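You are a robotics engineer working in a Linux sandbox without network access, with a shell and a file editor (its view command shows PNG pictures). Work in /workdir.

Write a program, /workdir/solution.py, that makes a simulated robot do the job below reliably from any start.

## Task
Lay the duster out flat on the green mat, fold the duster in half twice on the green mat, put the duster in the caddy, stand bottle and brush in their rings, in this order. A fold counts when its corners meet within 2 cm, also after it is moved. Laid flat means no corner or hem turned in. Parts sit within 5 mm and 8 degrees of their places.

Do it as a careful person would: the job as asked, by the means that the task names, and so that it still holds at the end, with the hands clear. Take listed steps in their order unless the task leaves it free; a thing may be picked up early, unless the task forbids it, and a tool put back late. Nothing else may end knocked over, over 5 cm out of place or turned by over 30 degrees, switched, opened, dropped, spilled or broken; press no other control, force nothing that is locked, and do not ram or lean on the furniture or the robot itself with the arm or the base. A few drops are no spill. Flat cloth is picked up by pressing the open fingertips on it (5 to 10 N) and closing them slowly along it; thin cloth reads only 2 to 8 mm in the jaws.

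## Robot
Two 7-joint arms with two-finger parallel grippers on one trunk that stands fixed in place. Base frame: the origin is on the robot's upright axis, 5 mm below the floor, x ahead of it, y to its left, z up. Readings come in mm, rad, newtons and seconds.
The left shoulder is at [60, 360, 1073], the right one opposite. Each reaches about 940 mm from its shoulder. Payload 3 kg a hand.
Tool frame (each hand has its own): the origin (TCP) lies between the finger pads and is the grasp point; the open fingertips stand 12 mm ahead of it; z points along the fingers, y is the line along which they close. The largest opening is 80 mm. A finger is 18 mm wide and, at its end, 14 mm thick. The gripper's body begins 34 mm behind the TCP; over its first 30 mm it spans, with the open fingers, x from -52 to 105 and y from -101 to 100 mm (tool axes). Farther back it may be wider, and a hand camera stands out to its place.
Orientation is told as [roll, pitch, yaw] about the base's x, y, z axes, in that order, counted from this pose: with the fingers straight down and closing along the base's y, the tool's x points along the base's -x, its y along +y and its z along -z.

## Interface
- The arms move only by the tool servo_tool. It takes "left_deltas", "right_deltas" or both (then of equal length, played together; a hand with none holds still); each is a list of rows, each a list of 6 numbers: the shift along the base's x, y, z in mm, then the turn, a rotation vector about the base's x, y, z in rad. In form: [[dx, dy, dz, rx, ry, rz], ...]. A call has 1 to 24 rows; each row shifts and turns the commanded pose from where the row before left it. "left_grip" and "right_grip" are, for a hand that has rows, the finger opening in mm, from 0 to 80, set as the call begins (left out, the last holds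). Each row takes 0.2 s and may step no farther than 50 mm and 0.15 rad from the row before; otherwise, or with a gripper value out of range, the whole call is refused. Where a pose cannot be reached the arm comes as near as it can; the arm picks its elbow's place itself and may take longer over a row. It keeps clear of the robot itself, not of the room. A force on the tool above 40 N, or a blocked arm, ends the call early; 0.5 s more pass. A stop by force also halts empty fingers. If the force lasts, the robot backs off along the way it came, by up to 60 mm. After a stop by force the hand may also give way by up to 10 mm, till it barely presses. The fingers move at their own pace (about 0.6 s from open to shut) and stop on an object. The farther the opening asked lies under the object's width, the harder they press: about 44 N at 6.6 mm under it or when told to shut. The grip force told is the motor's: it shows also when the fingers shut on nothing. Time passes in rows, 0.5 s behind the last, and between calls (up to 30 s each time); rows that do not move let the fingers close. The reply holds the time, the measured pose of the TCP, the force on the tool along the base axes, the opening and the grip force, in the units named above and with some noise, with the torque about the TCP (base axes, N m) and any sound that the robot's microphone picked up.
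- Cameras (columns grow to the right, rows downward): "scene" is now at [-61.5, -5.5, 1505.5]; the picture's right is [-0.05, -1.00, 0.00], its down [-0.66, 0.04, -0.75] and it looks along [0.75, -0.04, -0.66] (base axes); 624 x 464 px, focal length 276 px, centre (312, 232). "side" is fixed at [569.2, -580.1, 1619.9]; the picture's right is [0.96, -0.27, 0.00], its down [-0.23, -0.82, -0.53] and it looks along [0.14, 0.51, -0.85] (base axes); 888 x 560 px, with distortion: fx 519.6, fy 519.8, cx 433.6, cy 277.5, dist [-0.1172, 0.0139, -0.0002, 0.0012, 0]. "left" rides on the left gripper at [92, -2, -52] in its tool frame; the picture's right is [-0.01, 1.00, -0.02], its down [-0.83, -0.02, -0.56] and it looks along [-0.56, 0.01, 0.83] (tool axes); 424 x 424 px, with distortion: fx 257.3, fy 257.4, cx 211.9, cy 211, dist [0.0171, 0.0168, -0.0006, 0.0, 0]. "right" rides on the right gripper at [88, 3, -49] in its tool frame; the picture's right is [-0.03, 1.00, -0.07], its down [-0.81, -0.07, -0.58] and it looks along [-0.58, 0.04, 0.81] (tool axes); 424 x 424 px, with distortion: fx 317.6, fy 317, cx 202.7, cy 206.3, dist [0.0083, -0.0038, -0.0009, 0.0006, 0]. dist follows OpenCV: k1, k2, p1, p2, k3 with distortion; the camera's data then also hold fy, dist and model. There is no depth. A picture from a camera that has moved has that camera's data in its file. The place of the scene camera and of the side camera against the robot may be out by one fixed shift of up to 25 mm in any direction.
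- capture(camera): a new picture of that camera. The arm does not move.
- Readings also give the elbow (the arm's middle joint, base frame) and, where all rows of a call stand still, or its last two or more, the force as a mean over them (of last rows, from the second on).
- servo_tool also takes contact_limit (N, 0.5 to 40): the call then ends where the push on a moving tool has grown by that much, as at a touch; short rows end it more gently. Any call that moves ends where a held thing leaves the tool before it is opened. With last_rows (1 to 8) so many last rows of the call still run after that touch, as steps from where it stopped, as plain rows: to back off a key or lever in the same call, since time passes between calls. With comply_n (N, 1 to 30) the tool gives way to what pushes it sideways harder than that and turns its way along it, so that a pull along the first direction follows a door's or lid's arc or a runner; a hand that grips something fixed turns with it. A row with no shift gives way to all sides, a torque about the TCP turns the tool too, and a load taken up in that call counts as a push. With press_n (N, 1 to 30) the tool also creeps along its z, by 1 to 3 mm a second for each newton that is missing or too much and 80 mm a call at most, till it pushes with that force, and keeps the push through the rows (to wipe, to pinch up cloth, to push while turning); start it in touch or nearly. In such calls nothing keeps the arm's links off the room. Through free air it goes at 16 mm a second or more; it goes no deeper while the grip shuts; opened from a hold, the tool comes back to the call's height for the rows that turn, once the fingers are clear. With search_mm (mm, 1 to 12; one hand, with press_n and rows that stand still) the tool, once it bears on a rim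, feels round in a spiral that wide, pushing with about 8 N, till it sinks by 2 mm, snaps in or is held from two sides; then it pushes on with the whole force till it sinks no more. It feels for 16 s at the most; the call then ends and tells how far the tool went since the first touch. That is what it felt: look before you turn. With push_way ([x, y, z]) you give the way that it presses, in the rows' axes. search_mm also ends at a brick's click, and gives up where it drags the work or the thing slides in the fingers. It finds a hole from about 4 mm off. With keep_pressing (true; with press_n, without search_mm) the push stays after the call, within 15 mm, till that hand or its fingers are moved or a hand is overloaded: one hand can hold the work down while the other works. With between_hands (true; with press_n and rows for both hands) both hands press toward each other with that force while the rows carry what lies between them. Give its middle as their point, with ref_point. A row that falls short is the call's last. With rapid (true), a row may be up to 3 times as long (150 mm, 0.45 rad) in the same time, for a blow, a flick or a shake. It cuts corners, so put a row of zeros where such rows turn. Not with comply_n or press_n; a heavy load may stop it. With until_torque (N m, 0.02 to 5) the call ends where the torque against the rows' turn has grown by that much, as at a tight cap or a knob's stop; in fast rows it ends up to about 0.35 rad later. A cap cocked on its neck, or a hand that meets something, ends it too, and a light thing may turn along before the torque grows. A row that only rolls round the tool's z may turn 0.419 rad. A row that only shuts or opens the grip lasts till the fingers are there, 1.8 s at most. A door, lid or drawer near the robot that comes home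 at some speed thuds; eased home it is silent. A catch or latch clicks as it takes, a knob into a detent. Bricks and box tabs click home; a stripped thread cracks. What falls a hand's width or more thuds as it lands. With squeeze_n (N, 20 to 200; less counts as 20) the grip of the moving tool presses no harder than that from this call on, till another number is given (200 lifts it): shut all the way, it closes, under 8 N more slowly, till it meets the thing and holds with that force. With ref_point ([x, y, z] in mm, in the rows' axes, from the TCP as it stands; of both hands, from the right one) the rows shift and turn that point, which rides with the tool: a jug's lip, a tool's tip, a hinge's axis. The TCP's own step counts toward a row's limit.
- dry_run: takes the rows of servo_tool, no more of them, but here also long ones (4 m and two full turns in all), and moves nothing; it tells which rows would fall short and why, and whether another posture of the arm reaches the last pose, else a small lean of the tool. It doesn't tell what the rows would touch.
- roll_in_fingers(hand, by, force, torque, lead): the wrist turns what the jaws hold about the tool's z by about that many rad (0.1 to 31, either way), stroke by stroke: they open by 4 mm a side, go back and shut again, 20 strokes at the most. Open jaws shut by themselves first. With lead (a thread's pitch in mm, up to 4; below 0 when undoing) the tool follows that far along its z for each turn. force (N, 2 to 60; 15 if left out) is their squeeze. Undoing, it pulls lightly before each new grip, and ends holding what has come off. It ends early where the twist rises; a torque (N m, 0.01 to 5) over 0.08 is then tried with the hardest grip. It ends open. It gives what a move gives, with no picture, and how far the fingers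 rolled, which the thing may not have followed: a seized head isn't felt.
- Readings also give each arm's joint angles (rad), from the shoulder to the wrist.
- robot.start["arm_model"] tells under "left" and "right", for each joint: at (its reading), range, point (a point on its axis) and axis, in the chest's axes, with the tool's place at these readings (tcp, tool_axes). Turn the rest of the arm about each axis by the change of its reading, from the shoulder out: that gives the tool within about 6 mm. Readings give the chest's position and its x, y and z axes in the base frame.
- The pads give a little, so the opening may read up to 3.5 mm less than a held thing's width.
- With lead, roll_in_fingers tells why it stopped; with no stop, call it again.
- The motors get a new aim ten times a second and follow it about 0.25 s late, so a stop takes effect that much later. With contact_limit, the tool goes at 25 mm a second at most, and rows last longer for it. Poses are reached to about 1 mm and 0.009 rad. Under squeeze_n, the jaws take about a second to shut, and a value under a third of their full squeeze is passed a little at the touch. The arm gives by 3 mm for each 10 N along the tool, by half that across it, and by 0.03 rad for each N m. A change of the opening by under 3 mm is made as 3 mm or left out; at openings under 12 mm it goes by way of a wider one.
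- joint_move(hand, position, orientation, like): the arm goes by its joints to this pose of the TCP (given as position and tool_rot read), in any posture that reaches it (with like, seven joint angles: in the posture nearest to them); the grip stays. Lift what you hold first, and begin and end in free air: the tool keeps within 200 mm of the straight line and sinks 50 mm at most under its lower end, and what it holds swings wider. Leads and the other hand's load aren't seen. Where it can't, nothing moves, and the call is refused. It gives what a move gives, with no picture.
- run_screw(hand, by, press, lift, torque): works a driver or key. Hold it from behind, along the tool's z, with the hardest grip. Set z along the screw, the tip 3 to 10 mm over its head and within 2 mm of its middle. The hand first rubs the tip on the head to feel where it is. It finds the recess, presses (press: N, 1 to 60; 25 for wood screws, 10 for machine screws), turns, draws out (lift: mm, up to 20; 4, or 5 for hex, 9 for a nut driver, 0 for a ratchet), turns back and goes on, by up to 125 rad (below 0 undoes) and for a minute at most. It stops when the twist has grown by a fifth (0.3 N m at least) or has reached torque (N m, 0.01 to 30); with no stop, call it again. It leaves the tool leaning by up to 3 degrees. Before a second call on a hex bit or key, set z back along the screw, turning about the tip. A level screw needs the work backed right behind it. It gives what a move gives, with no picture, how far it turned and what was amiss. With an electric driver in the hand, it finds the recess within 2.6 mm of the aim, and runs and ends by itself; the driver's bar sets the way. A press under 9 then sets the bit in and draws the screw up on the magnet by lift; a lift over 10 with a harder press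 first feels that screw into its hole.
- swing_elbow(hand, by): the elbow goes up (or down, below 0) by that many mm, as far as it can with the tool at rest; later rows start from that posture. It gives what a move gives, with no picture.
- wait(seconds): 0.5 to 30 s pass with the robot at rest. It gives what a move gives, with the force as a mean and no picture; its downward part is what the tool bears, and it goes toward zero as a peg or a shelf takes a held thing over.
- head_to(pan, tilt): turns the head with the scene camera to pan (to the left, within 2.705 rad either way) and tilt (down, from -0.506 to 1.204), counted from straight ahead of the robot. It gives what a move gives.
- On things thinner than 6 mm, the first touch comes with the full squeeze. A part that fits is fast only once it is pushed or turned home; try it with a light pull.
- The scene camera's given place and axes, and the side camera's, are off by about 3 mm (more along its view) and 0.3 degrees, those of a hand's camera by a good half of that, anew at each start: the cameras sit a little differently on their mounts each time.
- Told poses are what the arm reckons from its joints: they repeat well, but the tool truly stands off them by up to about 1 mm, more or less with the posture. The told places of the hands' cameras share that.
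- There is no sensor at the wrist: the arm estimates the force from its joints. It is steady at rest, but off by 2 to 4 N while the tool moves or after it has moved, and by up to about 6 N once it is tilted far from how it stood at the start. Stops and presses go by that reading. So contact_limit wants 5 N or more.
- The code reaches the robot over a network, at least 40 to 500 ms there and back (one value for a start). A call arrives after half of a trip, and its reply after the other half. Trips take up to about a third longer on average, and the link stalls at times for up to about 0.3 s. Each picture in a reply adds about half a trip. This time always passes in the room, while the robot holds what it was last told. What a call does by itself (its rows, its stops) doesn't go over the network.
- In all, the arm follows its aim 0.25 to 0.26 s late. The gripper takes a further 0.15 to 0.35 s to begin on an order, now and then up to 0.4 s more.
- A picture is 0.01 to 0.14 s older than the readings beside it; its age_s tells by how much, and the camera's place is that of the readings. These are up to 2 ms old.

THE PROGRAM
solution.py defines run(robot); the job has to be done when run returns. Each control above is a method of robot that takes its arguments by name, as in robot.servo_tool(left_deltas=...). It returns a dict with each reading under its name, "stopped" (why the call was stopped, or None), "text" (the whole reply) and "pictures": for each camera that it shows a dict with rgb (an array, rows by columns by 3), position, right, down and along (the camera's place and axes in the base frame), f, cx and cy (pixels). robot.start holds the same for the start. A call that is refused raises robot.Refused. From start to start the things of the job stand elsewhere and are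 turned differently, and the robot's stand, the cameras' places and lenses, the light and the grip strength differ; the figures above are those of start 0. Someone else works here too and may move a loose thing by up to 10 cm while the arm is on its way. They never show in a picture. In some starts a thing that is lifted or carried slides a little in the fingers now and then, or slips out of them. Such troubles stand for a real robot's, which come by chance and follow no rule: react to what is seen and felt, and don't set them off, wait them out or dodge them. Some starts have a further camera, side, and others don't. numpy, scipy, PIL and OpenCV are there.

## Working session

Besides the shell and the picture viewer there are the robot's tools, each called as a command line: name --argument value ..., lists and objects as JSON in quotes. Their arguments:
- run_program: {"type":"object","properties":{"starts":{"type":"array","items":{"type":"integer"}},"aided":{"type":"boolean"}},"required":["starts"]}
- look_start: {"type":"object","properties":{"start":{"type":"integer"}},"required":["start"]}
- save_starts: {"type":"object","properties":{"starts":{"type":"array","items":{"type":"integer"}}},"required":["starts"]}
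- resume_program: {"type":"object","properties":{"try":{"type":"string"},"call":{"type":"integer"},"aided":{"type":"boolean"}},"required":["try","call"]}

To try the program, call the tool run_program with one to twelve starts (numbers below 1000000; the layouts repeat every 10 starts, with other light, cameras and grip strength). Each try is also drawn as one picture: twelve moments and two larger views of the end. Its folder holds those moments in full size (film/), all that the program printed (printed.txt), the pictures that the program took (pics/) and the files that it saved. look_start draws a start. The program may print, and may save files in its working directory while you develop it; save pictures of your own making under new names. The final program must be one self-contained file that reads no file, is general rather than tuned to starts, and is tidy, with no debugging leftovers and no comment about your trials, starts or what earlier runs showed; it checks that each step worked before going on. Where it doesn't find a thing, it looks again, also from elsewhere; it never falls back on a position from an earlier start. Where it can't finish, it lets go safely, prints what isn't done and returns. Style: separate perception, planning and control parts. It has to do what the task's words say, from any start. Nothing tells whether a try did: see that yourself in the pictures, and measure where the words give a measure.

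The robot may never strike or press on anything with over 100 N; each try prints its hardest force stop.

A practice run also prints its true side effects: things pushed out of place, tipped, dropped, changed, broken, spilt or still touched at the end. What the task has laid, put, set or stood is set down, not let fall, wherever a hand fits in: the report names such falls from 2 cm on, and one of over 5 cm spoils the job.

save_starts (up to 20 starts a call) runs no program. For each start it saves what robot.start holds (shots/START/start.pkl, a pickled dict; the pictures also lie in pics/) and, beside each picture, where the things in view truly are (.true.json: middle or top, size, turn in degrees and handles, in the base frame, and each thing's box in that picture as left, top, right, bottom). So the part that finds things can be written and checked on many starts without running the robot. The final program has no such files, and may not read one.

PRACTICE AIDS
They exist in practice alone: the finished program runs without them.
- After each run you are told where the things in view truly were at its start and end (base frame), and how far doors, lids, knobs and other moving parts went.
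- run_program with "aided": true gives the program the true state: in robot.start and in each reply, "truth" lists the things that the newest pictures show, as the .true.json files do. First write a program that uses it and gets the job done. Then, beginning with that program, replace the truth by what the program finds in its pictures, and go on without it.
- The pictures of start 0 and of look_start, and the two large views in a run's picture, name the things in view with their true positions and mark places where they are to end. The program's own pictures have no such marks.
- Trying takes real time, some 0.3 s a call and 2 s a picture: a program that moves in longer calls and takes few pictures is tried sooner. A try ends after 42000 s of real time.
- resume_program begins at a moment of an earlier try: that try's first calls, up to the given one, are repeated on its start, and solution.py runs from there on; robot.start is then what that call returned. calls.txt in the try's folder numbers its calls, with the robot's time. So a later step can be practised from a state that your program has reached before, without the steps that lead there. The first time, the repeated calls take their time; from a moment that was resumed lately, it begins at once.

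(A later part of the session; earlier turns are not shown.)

```bash
cd /workdir; ls; ls runs 2>/dev/null | tail -15; python dev/rs.py 051; wc -l src/*.py
```

```text
dev
pics
runs
shots
solution.py
src
start0
tmp
050_start135
050_start136
050_start137
050_start138
050_start139
051_start140
051_start141
051_start142
051_start143
051_start144
051_start145
051_start146
051_start147
051_start148
051_start149
fold1
140 r z28 d1.9 s+0.4 hem-25 miss +4,+16 l6 t-x 22 gap +6,-8,+6 | l z28 d1.5 s+0.0 hem-24 miss -0,+6 l9 t-x 30 gap +1,-1,+8
141 r z28 d1.9 s-0.2 hem-25 miss +3,+11 l14 t-x 28 gap +19,-8,+9 | l z28 d1.9 s+0.0 hem-20 miss +6,+1 l6 t-x 21 gap +10,-2,+8
142 r z27 d1.9 s-0.2 hem-25 miss -3,+4 l11 t-x 22 gap +1,-4,+11 | l z27 d1.5 s-0.0 hem-23 miss -2,-3 l11 t-x 31 gap +5,-8,+12
143 r z34 d1.8 s+0.2 hem-25 miss -2,-12 l17 t-x 24 gap +1,-10,+7 | l z51 d1.3 s-0.2 hem-20 miss +1,-10 l10 t-x 41 gap -10,-12,+12
144 r z28 d1.9 s-0.2 hem-24 miss +4,+14 l2 t-x 13 gap -9,-8,+22 | l z28 d1.3 s-0.0 hem-21 miss +1,+9 l13 t-x 25 gap +8,-13,+10
145 r z28 d1.9 s+0.2 hem-27 miss -5,+3 l16 t-x 23 gap +4,-8,+18 | l z28 d1.3 s-0.0 hem-25 miss -6,-4 l18 t-x 33 gap +15,-13,+8
146 r z28 d1.9 s-0.2 hem-24 miss +4,+16 l12 t-x 27 gap +6,-4,+15 | l z28 d1.5 s-0.0 hem-24 miss -6,+4 l18 t-x 29 gap +3,-7,+10
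147 r z28 d1.9 s-0.2 hem-25 miss +1,+9 l10 t-x 23 gap -1,-14,+12 | l z28 d1.7 s+0.0 hem-23 miss -10,+1 l16 t-x 27 gap +0,-10,+10
148 r z29 d1.9 s-0.2 hem-24 miss +3,+2 l10 t-x 21 gap -3,-15,+12 | l z28 d1.7 s-0.0 hem-23 miss -3,-4 l13 t-x 28 gap +7,-13,+10
149 r z28 d1.9 s-0.2 hem-16 miss -9,+13 l16 t-x 27 gap +6,-11,+5 | l z29 d1.3 s-0.0 hem-18 miss -8,-1 l21 t-x 40 gap +14,-12,+8
mean [ 3.  -8.9 11.7  5.2 -9.   9.6] sd [7.  3.5 5.1 7.1 4.3 1.5]
fold2
140 r z41 d1.7 s-0.2 w4.6 err-2 yaw-0.04 miss +16,-15 held +22,+51,-10 +13,+55,-10 t-x +30,+52 | +6,+5 +13,-9 +0,-9 =16/20
141 r z41 d1.5 s-0.2 w5.3 err-1 yaw-0.03 miss +6,+0 held +21,+56,+3 +6,+49,+9 t-x +38,+57 | +8,+17 +10,+21 -1,+15 =23/25
142 r z42 d1.9 s-0.2 w4.9 err-1 yaw-0.02 miss -6,+4 held +13,+56,+1 -7,+48,+17 t-x +23,+60 | +3,+2 +5,+8 +3,+2 =10/17
143 r z42 d1.9 s-0.2 w5.2 err+3 yaw-0.05 miss +13,-13 held +15,+45,-12 +5,+54,+3 t-x +22,+48 | +10,+1 +14,-8 +13,-3 =16/21
144 r z43 d1.9 s-0.2 w5.0 err+1 yaw-0.01 miss -3,-2 held +15,+53,-2 +10,+50,+10 t-x +22,+56 | +10,-5 +6,+2 +8,-3 =11/23
145 -
146 r z42 d1.9 s-0.2 w5.0 err-3 yaw-0.01 miss -10,+6 held +18,+56,+3 -11,+54,+22 t-x +32,+60 | +6,+5 +3,+9 +1,+8 =9/20
147 r z42 d1.7 s-0.2 w4.6 err-0 yaw-0.03 miss -4,-0 held +13,+56,-4 -4,+56,+12 t-x +25,+57 | +12,-3 +6,+5 +7,+4 =12/21
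148 r z43 d1.7 s-0.2 w5.1 err+1 yaw-0.04 miss -1,+2 held +12,+56,-5 +3,+48,+10 t-x +23,+59 | +14,-4 +4,+6 +6,-2 =14/20
149 r z41 d1.9 s-0.2 w5.1 err-1 yaw-0.03 miss +4,-13 held +20,+54,-9 +4,+44,+12 t-x +26,+55 | +10,+7 +11,+1 +14,-14 =21/26
mean [ 8.7  2.9  8.   3.9  5.7 -0.1] sd [3.2 6.5 3.9 8.6 5.3 8.2]
stow
140 l z44 d1.3 s-0.0 w9.4 edge +6,+6 +13,-5 -2,-4 =15/25 | bay -2,+4 +8,-11 -6,-12 =18/22 off -2,-2 -0.00
141 l z43 d1.3 s-0.0 w9.5 edge +9,+18 +10,+22 -3,+19 =24/27 | bay +8,+15 +4,+23 -7,+19 =24/26 off -7,+2 +0.03
142 l z44 d1.3 s+0.0 w9.4 edge +5,+3 +6,+12 +1,+9 =13/23 | bay +6,-11 +7,-4 +2,-10 =13/20 off -10,-8 -0.02
143 r z42 d1.3 s+0.2 w9.4 edge +10,+2 +15,-7 +10,+1 =16/22 | bay +13,+2 +19,-6 +18,-5 =20/25 off +2,+4 -0.03
144 l z43 d1.3 s+0.0 w9.2 edge +11,-2 +7,+4 +7,+3 =11/31 | bay +17,-9 +12,-6 +9,-6 =19/23 off +1,-7 -0.01
145 -
146 l z41 d1.3 s-0.0 w9.3 edge +6,+6 +3,+11 -2,+12 =12/24 | bay +9,-10 +5,-8 -3,-8 =13/22 off -8,-7 -0.07
147 l z43 d1.3 s-0.0 w8.6 edge +13,-2 +7,+7 +6,+8 =13/21 | bay +12,-5 +7,+8 +3,+7 =15/20 off -6,-0 +0.03
148 l z42 d1.3 s-0.0 w9.5 edge +14,-3 +3,+9 +3,+4 =16/24 | bay +12,-12 +0,+8 -2,+1 =23/24 off -6,+1 +0.02
149 l z44 d1.3 s+0.0 w9.3 edge +12,+6 +13,+4 +15,-10 =18/31 | bay +8,+2 +9,-5 +10,-24 =26/31 off +3,-9 +0.06
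mean [ 9.2 -2.6  8.   0.1  2.7 -4.2] sd [ 5.2  8.7  5.  10.3  7.9 11.3]
change [ 0.5 -5.5  0.  -3.9 -3.  -4.2] sd [4.1 5.3 4.1 6.9 3.8 6.6]
  170 src/p1_geometry.py
  438 src/p2_perception.py
  513 src/p3_planning.py
  139 src/p4_control.py
  559 src/p5_job.py
 1819 total
```

```bash
cd /workdir; cat src/p5_job.py
```

```text
# ----------------------------------------------------------------------------------------------------------------
# The job
# ----------------------------------------------------------------------------------------------------------------

SHEET_INSET = 35.0
SHEET_LAP = 7.5  # The upper layer is laid this far aside, as it will take the shorter way round the second fold.
STRIP_INSET = 58.0
SLANTS = ((0.0, 0.0), (0.0, 0.35), (-0.35, 0.0), (0.0, -0.35))
BASE_FRAME = Frame((0.0, 0.0, USUAL_TABLE_HEIGHT), 0.0)


class Job:
    """The steps of the task, each of which looks, acts and checks."""

    def __init__(self, robot):
        self.rig = Rig(robot, BASE_FRAME)
        self.planner = Planner(self.rig.arms(), 0.0)
        self.table = self.caddy = self.duster = self.quad = None
        self.resting, self.spots, self.tints = set(), {}, {}
        self.survey_slants = cycle(((0.25, -0.3), (0.1, -0.45), (0.4, -0.15)))

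    # Getting about

    def approach(self, plan, grip=WIDE_OPEN, alone=True, stage=0):
        """Takes a hand to that stage of its plan."""
        rig, hand, goal, posture = self.rig, plan.hand, plan.poses[stage], plan.postures[stage]
        for other in HANDS:
            if alone and other != hand:
                self.park(other)
        self.resting.discard(hand)
        way = self.planner.transit(hand, rig.angles(hand), goal, posture)
        if rig.glide({hand: way}, step=49, swing=0.149, grip=grip):
            raise Setback(f"the {hand} hand was held up on its way")
        if not rig.arrived(hand, goal) or np.abs(rig.angles(hand) - posture).max() > 1.2:
            log("posture", hand, rig.angles(hand), posture, rig.pose(hand).point - goal.point, "other arm" in rig.reading["text"])  #D
            rig.rise([hand], max(0.0, 260 - rig.pose(hand).point[2]))
            rig.take_posture(hand, raised(goal, max(0.0, 260 - goal.point[2])), posture)
            rig.move({hand: [goal]})

    def park(self, hand):
        if hand not in self.resting:
            self.approach(self.planner.rest(hand), alone=False)
            self.resting.add(hand)

    def view(self, hand, target, half, slant=(0.0, 0.0), height=0.0):
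        self.approach(self.planner.lookout(hand, self.rig.camera(hand), at(target, height), half, slant))
        return self.rig.look(hand)

    def scan(self, name, colour, centre, half, height, least_area):
        """Roughly where the head camera sees the thing of that colour."""
        for hand in HANDS:
            self.park(hand)
        for pan, tilt in ((0.0, 0.75), (0.5, 0.75), (-0.5, 0.75), (0.0, 0.45)):
            self.rig.turn_head(pan, tilt)
            spot = spot_patch(self.rig.look("scene"), colour, centre, np.array(half), height, least_area)
            if spot is not None:
                return spot
        raise Setback(f"the {name} was not found")

    def let_go(self):
        """Sets down whatever the hands hold, opens them and lifts them clear."""
        rig = self.rig
        for hand in sorted(set(HANDS) - self.resting):
            with suppress(Setback):
                if rig.holds(hand):
                    goal = rig.pose(hand)
                    while goal.point[2] > 34 and self.planner.clearance(goal, rig.opening(hand)) > 10:
                        goal = raised(goal, -4)
                    rig.lower(hand, goal)
                rig.pause([hand], 3, grip=min(WIDE_OPEN, rig.opening(hand) + 36))
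                rig.rise([hand], np.clip(200 - rig.pose(hand).point[2], 30, 90), step=12)

    def persist(self, step, tries):
        """Tries the step until it works."""
        for remaining in reversed(range(tries)):
            try:
                return step()
            except Setback as setback:
                log("SETBACK", setback)  #D
                self.let_go()
                if not remaining:
                    raise setback

    # Survey

    def survey(self):
        """Finds the mat, which gives the work frame, and the table's edge."""
        rig = self.rig
        self.settle(BASE_FRAME, 0.0)
        near = self.scan("mat", "green", (750, 0), (400, 900), 0.0, 30000)
        views = [self.view("right", near - (20, 0), 290, (0.0, slant)) for slant in next(self.survey_slants)]
        rig.whites["right"] = views[0].white
        height = mat_height(views, near)
        frame, half = self.mat_frame(views, near, height)
        self.settle(frame, -half[0] - 30)
        frame, half = self.mat_frame(views, np.zeros(2), self.feel_mat())
        edges = [find_table_edge(View(view.picture, frame, view.white), half) for view in views]
        edges = [edge for edge in edges if edge is not None]
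        if not edges or np.ptp(edges) > 14:
            raise Setback("the table's edge was not found")
        self.settle(frame, np.mean(edges))
        self.table = Table(np.mean(edges), half)
        log("table", edges, half)  #D

    def mat_frame(self, views, near, height):
        """The frame in the middle of the mat, and the mat's half sizes."""
        frame = self.rig.frame
        found = find_mat([View(view.picture, frame, view.white) for view in views], near, height)
        if found is None:
            raise Setback("the mat was not found")
        mat, half = found
        return Frame(frame.to_base(at(mat.centre, height)), frame.yaw + mat.yaw), half

    def feel_mat(self):
        """The mat's height, by touch."""
        plan = self.planner.choose("right", self.planner.strokes("right", [np.array([-110, 20])], [0], [(0, 0)]))
        self.approach(plan, grip=36)
        self.rig.press_down({"right": raised(plan.poses[1], -30)}, 62, 5)
        height = self.rig.pose("right").point[2] - FINGERTIP
        log("touch", height)  #D
        self.rig.rise(["right"], 90)
        return height

    def settle(self, frame, edge):
        self.rig.use_frame(frame)
        self.planner = Planner(self.rig.arms(), edge)

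    def locate_caddy(self):
        near = self.scan("caddy", "yellow", (0, 300), (210, 500), 20.0, 20000)
        for slant in SLANTS:
            view = self.view("left", near, 230, slant)
            self.rig.whites["left"] = view.white
            caddy = find_caddy(view, near, self.caddy)
            if caddy:
                log("caddy", caddy.centre, caddy.yaw)  #D
                self.caddy = caddy
                return self.planner.note_caddy(caddy)
        raise Setback("the caddy was not found")

    def around_caddy(self):
        offsets = ((20, 190), (0, 0), (120, 330), (-80, 330), (260, 120), (0, -250), (20, 500), (260, -120))
        return list(self.caddy.centre + offsets)

    def locate_parts(self):
        """Looks all around the caddy for the parts that have not been seen yet."""
        for near in self.around_caddy():
            missing = [part for part in PARTS if part not in self.spots]
            if not missing:
                return
            with suppress(Setback):
                view = self.view("left", near, 250)
                for part in missing:
                    spot = find_part(view, part, near, 220.0, self.caddy)
                    if spot is not None:
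                        self.tints[part] = part_tint(view, part, spot)
                        self.note_part(part, spot)

    def see_part(self, part, ring):
        """How the part stands or lies now. Looks where it was last, then all around the caddy."""
        self.locate_parts()
        places = [self.spots[part]] + self.around_caddy() if part in self.spots else []
        for certainty, near in product((0.33, 0.12), places):
            for _ in range(3):
                views = []
                for slant in (0.5, 0.0, -0.5):
                    with suppress(Setback):
                        views.append(self.view("left", near, 190, (0.0, slant), 50.0))
                search = (15.0, 0.0) if length(near - ring) < 8 else (260.0, certainty)
                stance = find_stance(views, part, self.tints[part], near, *search)
                log("  TRUE part", near, true_part(part), true_tilt(part), stance and stance.foot + stance.axis * part.profile[-1][0] / 2 - true_part(part))  #D
                if stance is None:
                    break
                self.note_part(part, (stance.foot + stance.head)[:2] / 2)
                if length(self.spots[part] - near) < 70:
                    return stance
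                near = self.spots[part]
        raise Failure(f"the {part.name} was not found")

    def note_part(self, part, spot):
        self.spots[part] = spot
        self.planner.note_part(part, spot)

    def lane(self):
        """The y along which the duster is folded: on the mat and clear of the caddy."""
        caddy_side = rectangle(self.caddy, CADDY_HALF)[:, 1].min()
        return min(DUSTER_SIDE / 2 + 16 - self.table.mat_half[1], caddy_side - DUSTER_SIDE / 2 - 25)

    # The duster

    def locate_duster(self):
        self.duster = self.scan("duster", "red", (0, -50), (200, 430), 15.0, 6000)

    def see_duster(self, half, height, slants=((0.0, 0.0),)):
        """The duster's outline, from a look that is aimed at its middle."""
        for extra in SLANTS:
            aim = self.duster
            views = [self.view("right", aim, half, np.add(slant, extra)) for slant in slants]
            outline = find_duster(views, self.table, aim, half + 60.0, height)
            if caddy_strayed(views[0], self.caddy):
                self.locate_caddy()
            if outline is None:
                self.locate_duster()
                continue
            self.duster = middle(outline)
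            if length(self.duster - aim) < 75:
                return outline
        raise Setback("the duster was not found")

    def see_quad(self, half, ply, yaw=0.0):
        self.quad = Quad(self.see_duster(half, ply.height), yaw)
        quad = self.quad; log("quad", quad.centre, round(quad.yaw, 2), quad.sides.round(), quad.bluntness.round(), round(quad.raggedness), round(area(quad.outline) / DUSTER_SIDE ** 2, 2))  #D
        return self.quad

    def check_fold(self, half, ply, size):
        """Makes sure that the cloth on the mat has about that size."""
        self.duster = np.array([-90.0, self.lane()])
        sides = self.see_quad(half, ply).sides
        if np.abs(sides.reshape(2, 2).mean(axis=0) - size).max() > 30:
            raise Failure("the fold came out crooked")

    def stroke(self, plans, opening, above, force, step):
        rig = self.rig
        for plan in plans:
            self.approach(plan, grip=opening, alone=plan is plans[0])
        rig.press_down({plan.hand: plan.poses[1] for plan in plans}, above, force)
        paths = {plan.hand: [raised(pose, rig.pose(plan.hand).point[2] - plan.poses[1].point[2])
                             for pose in plan.poses[2:]] for plan in plans}
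        rig.glide(paths, step=step, swing=0.1, press_n=force, push_way=DOWN)
        rig.rise(paths, 80)

    def tug(self, plan):
        log("tug", plan.hand, plan.poses[1].point[:2].round(), plan.poses[-1].point[:2].round(), round(np.arccos(-plan.poses[-1].axes[2, 2]), 1))  #D
        self.stroke([plan], 0.0, 14, 7, 12)

    def pluck(self, plan):
        """Lifts the cloth close to a corner, so that a tuck under it falls open."""
        rig, hand = self.rig, plan.hand
        self.approach(plan, grip=56)
        rig.press_down({hand: plan.poses[1]}, 14, 7)
        rig.pause([hand], 6, grip=0, press_n=7, push_way=DOWN)
        log("pluck", plan.poses[1].point, rig.opening(hand), plan.poses[1].axes[2])  #D
        rig.glide({hand: [raised(plan.poses[1], 95)]}, step=12)
        log("up", rig.opening(hand)); tell("up")  #D
        rig.glide({hand: [raised(plan.poses[2], 16)]}, step=12)
        rig.pause([hand], 2, grip=40)
        rig.rise([hand], 70)

    def slide_pack(self, start, goal):
        self.stroke([self.planner.shift_pack(start, goal)], WIDE_OPEN, 30, 5, 8)
        self.duster = goal.centre

    def draw_out(self):
        """Draws the heap on to the mat by the corner that sticks out towards it."""
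        self.locate_duster()
        outline = self.see_duster(170, LAYER, ((0.0, 0.0), (0.0, 0.9)))
        tip = max(find_tips(outline), key=lambda tip: tip.point[1] - 0.2 * tip.point[0] - 30 * tip.angle)
        tip = tip._replace(inward=unit(tip.inward + 0.6 * unit(self.duster - tip.point)))
        tip = hook_tip(self, tip)  #D
        goal = np.array([100.0, self.lane() + DUSTER_SIDE / 2 + 15])
        self.tug(self.planner.tug(tip, goal, unit((-0.6, -1)), [TIP_INSET]))
        self.duster = np.array([30.0, self.lane() - 30])

    def spread(self):
        """Tugs at the corners until the duster lies flat, and slides it on to the mat."""
        leeway, tugs = -3.0, 0
        for count in range(36):
            quad = self.see_quad(250, SHEET)
            if lies_flat(quad, self.table, min(0.03 + 0.002 * count, 0.07)):
                if (np.abs(quad.corners) - self.table.mat_half).max() < leeway:
                    rec("flat", corners=quad.corners)  #D
                    return
                leeway, tugs = leeway + 4, 0
                with suppress(Setback):
                    pair = self.planner.shift_sheet(quad, Place(np.array([-6.0, self.lane()]), 0.0))
                    log("tug sheet")  #D
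                    self.stroke(pair.plans, 0.0, 10, 6, 8)
                    continue
            corners = four_tips(quad.outline)
            corners = np.where(length(corners - quad.corners)[:, None] < 20, quad.corners, corners)
            targets = rectangle(self.planner.spread_place(self.lane()), DUSTER_SIDE / 2)
            tugs += 1
            if tugs % 7:
                self.tug(self.planner.next_tug(corners, targets))
            else:
                missing = shortfalls(corners, targets).sum(axis=1) + 2 * quad.bluntness
                self.pluck(self.planner.pluck(corner_tip(corners, missing.argmax())))
        raise Setback("the duster does not come flat")

    def scoop(self, plans, ply):
        """Takes the overhanging hem into the jaws."""
        rig, hands = self.rig, [plan.hand for plan in plans]
        for plan in plans:
            self.approach(plan, alone=plan is plans[0])
        rig.move({plan.hand: plan.poses[1:SCOOP_POSES - 1] for plan in plans}, step=20)
        rig.move({plan.hand: [plan.poses[SCOOP_POSES - 1]] for plan in plans}, step=10)
        rig.pause(hands, 2, grip=0)
        log("scooped", [(rig.opening(hand), rig.pose(hand).point, (rig.pose(hand).axes[1] * 10).round()) for hand in hands])  #D
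        peek(self, hands); rec(f"scoop{ply.height / LAYER:.0f}", hands=hands)  #D
        if min(map(rig.opening, hands)) < ply.thickness:
            rig.pause(hands, 3, grip=WIDE_OPEN)
            rig.move({plan.hand: plan.poses[SCOOP_POSES - 2::-1] for plan in plans}, step=12)
            raise Setback("the jaws missed the hem")

    def lay_hem(self, plans, shifts, ply, stage):
        """Takes the hem along the rest of its arc, shifted, and lets it go."""
        rig, hands = self.rig, [plan.hand for plan in plans]
        rig.move({plan.hand: shifted_plan(plan, at(shift)).poses[stage:] for plan, shift in zip(plans, shifts)}, step=12)
        log("release", np.round(shifts).tolist(), [(rig.opening(p.hand), rig.pose(p.hand).point - p.poses[-1].point) for p in plans])  #D
        peek(self, hands); rec(f"release{ply.height / LAYER:.0f}", hands=hands)  #D
        rig.pause(hands, 2, grip=ply.release)
        rig.rise(hands, 70, step=12)

    def tauten(self, plans):
        """Draws the held hem taut, and returns the plans with the hands that far apart."""
        rig, outward = self.rig, {hand: SIDE[hand] * LEFT for hand in HANDS}
        rig.glide({hand: [shifted(rig.aims[hand], 14 * outward[hand])] for hand in HANDS}, step=1.5, contact_limit=5)
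        gain = np.mean([(rig.aims[plan.hand].point - plan.poses[0].point) @ outward[plan.hand] for plan in plans])
        return [shifted_plan(plan, (gain - 2.5) * outward[plan.hand]) for plan in plans]

    def haul_to_edge(self, grips):
        """Draws the flat duster's near hem over the table's edge, far enough at each hand's y.

        Returns how far to the left of the hands the hem then lies.
        """
        edge = self.table.edge
        goals = np.array([(edge - SHEET.overhang, grips[hand] + SIDE[hand] * SHEET_INSET) for hand in HANDS])
        corners = self.see_quad(250, SHEET).corners[[0, 3]]
        for slack in (7, 12, 12):
            self.stroke(self.planner.haul(corners, goals).plans, 0.0, 10, 6, 12)
            self.duster = np.array([edge + 75, goals[:, 1].mean()])
            outline = self.see_duster(220, SHEET.height)
            corners = np.array([(near_hem(outline, grips[hand]), side_hem(outline, edge + 5, SIDE[hand]))
                                for hand in HANDS])
            log("hems", corners[:, 0] - edge, (corners - goals)[:, 1]); _G["hems"] = corners[::-1, 0] - edge  #D
            if (np.abs(corners - goals) < (slack, 12)).all():
                break
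        return (corners - goals)[:, 1].mean().clip(-12, 12)

    def fold_once(self):
        """Both hands take the near hem over to the far one."""
        lane = self.lane()
        grips = {hand: lane + SIDE[hand] * (DUSTER_SIDE / 2 - SHEET_INSET) for hand in HANDS}
        plans = self.planner.fold_sheet(grips, DUSTER_SIDE / 2 + 8 - self.table.mat_half[0]).plans
        offset = self.haul_to_edge(grips)
        plans, lane = [shifted_plan(plan, offset * LEFT) for plan in plans], lane + offset
        self.scoop(plans, SHEET)
        plans = self.tauten(plans)
        self.rig.move({plan.hand: plan.poses[SCOOP_POSES:-2] for plan in plans}, step=18)
        misses = []
        for plan in plans:
            expected = plan.poses[-3].point[0] - SHEET.path[-3][0], lane + SIDE[plan.hand] * DUSTER_SIDE / 2
            misses.append(self.corner_miss(plan.hand, np.array(expected), SHEET))
        rec("miss1", misses=misses, hems=_G["hems"])  #D
        aside = np.mean(misses, axis=0)[1] - SHEET_LAP
        self.lay_hem(plans, [(1.5 * miss[0], aside) for miss in misses], SHEET, -2)
        self.check_fold(190, STRIP, (DUSTER_SIDE / 2, DUSTER_SIDE))
        rec("fold1", corners=self.quad.corners)  #D

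    def corner_miss(self, hand, expected, ply):
        """How far from the expected place the hand's camera sees the far corner on its side. Zero if it is hidden."""
        corner = find_corner(self.rig.look(hand), self.table, expected, (1.0, SIDE[hand]), ply.height)
        log("corner", hand, expected, corner)  #D
        return np.zeros(2) if corner is None else corner - expected

    def bring_to_edge(self, angle, ply):
        """Turns the folded cloth to that angle and slides it over the edge. Returns it as it then lies."""
        quad = self.quad
        shape = spin(quad.corners - quad.centre, angle - quad.yaw)
        goal = np.array([self.table.edge - ply.overhang + np.ptp(shape[:, 0]) / 2, self.lane()])
        on_mat, centre = shape[:, 0] > -40, quad.centre
        for _ in range(4):
            self.slide_pack(Place(centre, quad.yaw), Place(goal, angle + 0.05 * (angle - quad.yaw)))
            quad = self.see_quad(shape[:, 0].max() + 55, ply, angle)
            centre = (quad.corners - shape)[on_mat].mean(axis=0)
            log("at edge", centre - goal, round(quad.yaw - angle, 3), quad.corners.round().tolist())  #D
            if abs(centre[0] - goal[0]) < 5 and abs(quad.yaw - angle) < 0.05:
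                break
        rec(f"edge{ply.height / LAYER:.0f}", err=centre - goal, yaw=quad.yaw - angle, corners=quad.corners)  #D
        if abs(centre[0] - goal[0]) > 14:
            raise Setback("the folded duster does not slide to the table's edge")
        return quad

    def fold_twice(self):
        """The right hand takes the near end of the strip over to the far one, which the left hand watches."""
        quad = self.bring_to_edge(np.pi / 2, STRIP)
        y = side_hem(quad.outline, self.table.edge + 18, SIDE["left"]) - STRIP_INSET
        drift = 0.5 * (y - quad.centre[1])
        far = np.array([DUSTER_SIDE / 2 + 7 - self.table.mat_half[0], y + drift])
        plan = self.planner.choose("right", self.planner.folds(y, far, STRIP), STRIP.release)
        expected = far + (0, STRIP_INSET)
        watch = self.planner.watch("left", self.rig.camera("left"), expected, plan)
        self.scoop([plan], STRIP)
        self.rig.move({plan.hand: plan.poses[SCOOP_POSES:-3]}, step=18)
        self.approach(watch, alone=False)
        miss = self.corner_miss("left", expected, STRIP)
        rec("miss2", misses=[miss.copy()])  #D
        self.lay_hem([plan], [miss * (1.25, 1.0)], STRIP, -3)
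        self.check_fold(130, STACK, DUSTER_SIDE / 2)
        rec("fold2", corners=self.quad.corners)  #D

    def stow(self):
        """Carries the stack by its loose corners and lays it in the caddy's bay."""
        rig = self.rig
        y = self.bring_to_edge(0.75 * np.pi, STACK).corners[1, 1]
        self.locate_caddy()
        self.park("left")
        sighted = fit_caddy(rig.look("scene"), self.caddy.centre)
        self.locate_parts()
        bay = Place(self.caddy.bay, wrap(self.caddy.yaw, np.pi / 2))
        plan = best_plan(lambda hand: self.planner.stow(hand, y, bay), HANDS)
        hand, over = plan.hand, SCOOP_POSES + len(HOIST)
        log("stow", hand, plan.score, y, bay)  #D
        self.scoop([plan], STACK)
        rig.move({hand: plan.poses[SCOOP_POSES:over + 1]}, step=20, swing=0.1)
        rig.move({hand: self.follow_caddy(hand, plan.poses[over:], sighted)}, step=11)
        peek(self, [hand]); rec("release4", hands=[hand])  #D
        rig.pause([hand], 3, grip=STACK.release)
        rig.rise([hand], 80, step=12)
        self.check_bay()

    def follow_caddy(self, hand, poses, sighted):
        """The poses, moved along with the caddy if the head camera no longer sees it where it was sighted."""
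        known = self.caddy
        now = fit_caddy(self.rig.look("scene"), known.centre)
        log("head sees", sighted and now and (now.centre - sighted.centre, round(now.yaw - sighted.yaw, 2)))  #D
        if not (sighted and now) or length(now.centre - sighted.centre) < 12:
            return poses
        self.caddy = moved_caddy(known, now.centre - sighted.centre, wrap(now.yaw - sighted.yaw, np.pi))
        self.planner.note_caddy(self.caddy)
        poses = [carried_over(pose, known, self.caddy) for pose in poses]
        return self.planner.choose(hand, [(0, poses)], STACK.release).poses

    def check_bay(self):
        bay, yaw = self.caddy.bay, self.caddy.yaw
        for slant in SLANTS:
            view = self.view("left", bay, 170, slant)
            outline = find_duster([view], self.table, bay, 170.0, STACK.height + CADDY_FLOOR)
            if outline is not None: quad = Quad(outline, wrap(yaw, np.pi / 2)); log("in bay", spin(quad.centre - bay, -yaw), np.abs(spin(outline - bay, -yaw)).max(), quad.sides.round(), true_bay()); rec("bay", off=true_bay(), yaw=wrap(quad.yaw - yaw, np.pi / 2))  #D
            if outline is not None and np.abs(spin(middle(outline) - bay, -yaw)).max() < 32:
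                return
        raise Failure("the duster does not lie in the bay")

    # Bottle and brush

    def grip_part(self, hand, part, width):
        self.rig.pause([hand], 2, grip=0)
        log("gripped", self.rig.opening(hand))  #D
        if abs(self.rig.opening(hand) - width) > 8:
            raise Setback(f"the fingers missed the {part.name}")

    def carry_part(self, hand, part, poses):
        """Takes the part along the poses, and keeps in mind where it was last held."""
        try:
            self.rig.move({hand: poses}, step=20, swing=0.1)
        finally:
            self.note_part(part, self.rig.pose(hand).point[:2])
        if self.rig.opening(hand) < 15:
            raise Setback(f"the {part.name} slipped out of the fingers")

    def leave_part(self, hand, clear):
        self.rig.pause([hand], 2, grip=min(WIDE_OPEN, self.rig.opening(hand) + 32))
        self.rig.move({hand: [clear]}, step=15)

    def set_aside(self, part, stance, tried):
        """Picks the part up from where it has fallen and sets it down on a free spot."""
        plan, height, _ = self.planner.with_things(**{part.name: []}).rescue(part, stance, tried)
        rig, hand, width = self.rig, plan.hand, girth(part, height)
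        log("aside", hand, height, plan.score, plan.poses[1].axes[:, 2], plan.poses[-2].axes[2], plan.poses[-2].point)  #D
        tried.append(height)
        self.approach(plan, grip=width + FALLEN_PLAY)
        rig.glide({hand: [plan.poses[1]]}, step=4, contact_limit=9)
        log("short by", rig.pose(hand).point - plan.poses[1].point)  #D
        self.grip_part(hand, part, width)
        self.carry_part(hand, part, plan.poses[2:-2])
        rig.look(hand); log("held", true_part(part) - plan.poses[-3].point, true_tilt(part))  #D
        rig.lower(hand, raised(plan.poses[-2], -8))
        self.leave_part(hand, plan.poses[-1])
        tried.clear()

    def sight_ring(self, plan, ring):
        """How far from its known place the hand sees the ring, from where the plan ends."""
        self.approach(plan, stage=-1)
        seen, clarity = find_ring(Chart(self.rig.look(plan.hand), ring, 60.0, RING_HEIGHT, cell=0.5), ring)
        log("ring", ring - true_ring(ring), seen.centre - true_ring(ring), seen.radius, round(clarity, 2))  #D
        if clarity < 0.18:
            raise Setback("the ring is not where it was seen")
        return at(seen.centre - ring)

    def sight_part(self, plan, part):
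        """How far from its known place the hand sees the standing part, from where the plan begins."""
        self.approach(plan)
        spot = find_part(self.rig.look(plan.hand), part, self.spots[part], 14.0)
        log("sighted", self.spots[part] - true_part(part)[:2], spot is not None and spot - true_part(part)[:2])  #D
        if spot is None or length(spot - self.spots[part]) > 14:
            raise Setback(f"the {part.name} is not where it was seen")
        return at(spot - self.spots[part])

    def put_in_ring(self, part, ring):
        """Carries the standing part to its ring and stands it there, or else puts it back."""
        rig, planner = self.rig, self.planner.with_things(**{part.name: []})
        plan = best_plan(lambda hand: planner.stand(hand, part, self.spots[part], ring), HANDS, 2.2)
        log("stand", part.name, plan.hand, round(plan.score, 2), plan.poses[-1].axes[:, 2], plan.poses[4].point - at(ring, part.head))  #D
        hand, ring_miss, part_miss = plan.hand, self.sight_ring(plan, ring), self.sight_part(plan, part)
        ring_miss = ring_miss + hook_offset()  #D
        before, grip, *way = (shifted(pose, part_miss) for pose in plan.poses[:3])
        *onward, seat, clear = (shifted(pose, ring_miss) for pose in plan.poses[3:])
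        rig.move({hand: [before, grip]}, step=15, grip=PART_OPENING)
        self.grip_part(hand, part, girth(part, part.head))
        self.carry_part(hand, part, way + onward)
        if rig.insert(hand, seat) or not rig.holds(hand):
            log("seated", rig.pose(hand).point - seat.point, rig.opening(hand))  #D
            return self.leave_part(hand, clear)
        self.carry_part(hand, part, (way + onward)[::-1])
        rig.lower(hand, grip)
        self.leave_part(hand, before)
        raise Setback(f"the {part.name} did not go into its ring")

    def stand_part(self, part):
        """Looks at the part and does what is needed next, until it is seen standing in its ring."""
        tried = []
        for count in range(20):
            self.locate_caddy()
            ring = self.caddy.rings[PARTS.index(part)].centre
            stance = self.see_part(part, ring)
            if length(stance.head - at(ring, CADDY_FLOOR + part.head)) < 15:
                return self.note_part(part, ring)
            try:
                if stands_free(stance, self.caddy) and count % 4 < 3:
                    self.put_in_ring(part, ring)
                else:
                    self.set_aside(part, stance, tried)
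            except Setback:
                log("SETBACK", traceback.format_exc().splitlines()[-1][20:90])  #D
                self.let_go()
        raise Failure(f"the {part.name} could not be got into its ring")


def run(robot):
    job = Job(robot)
    tasks = [
        ("lay the duster out flat", [job.survey, job.locate_caddy, job.draw_out, job.spread], 3),
        ("fold it twice", [job.fold_once, job.fold_twice], 3),
        ("put it in the caddy", [job.stow], 3),
    ] + [(f"stand the {part.name} in its ring", [partial(job.stand_part, part)], 3) for part in PARTS]
    try:
        while tasks:
            _, steps, tries = tasks[0]
            for step in steps:
                job.persist(step, tries)
            tasks.pop(0)
            if hook_task(job, len(tasks)): return  #D
    except Failure as failure:
        print(f"Not done, as {failure}: {', '.join(name for name, _, _ in tasks)}.")
        log("FAILURE", failure)  #D
    finally:
        job.let_go()
        for hand in HANDS:
            with suppress(Setback):
                job.park(hand)
```

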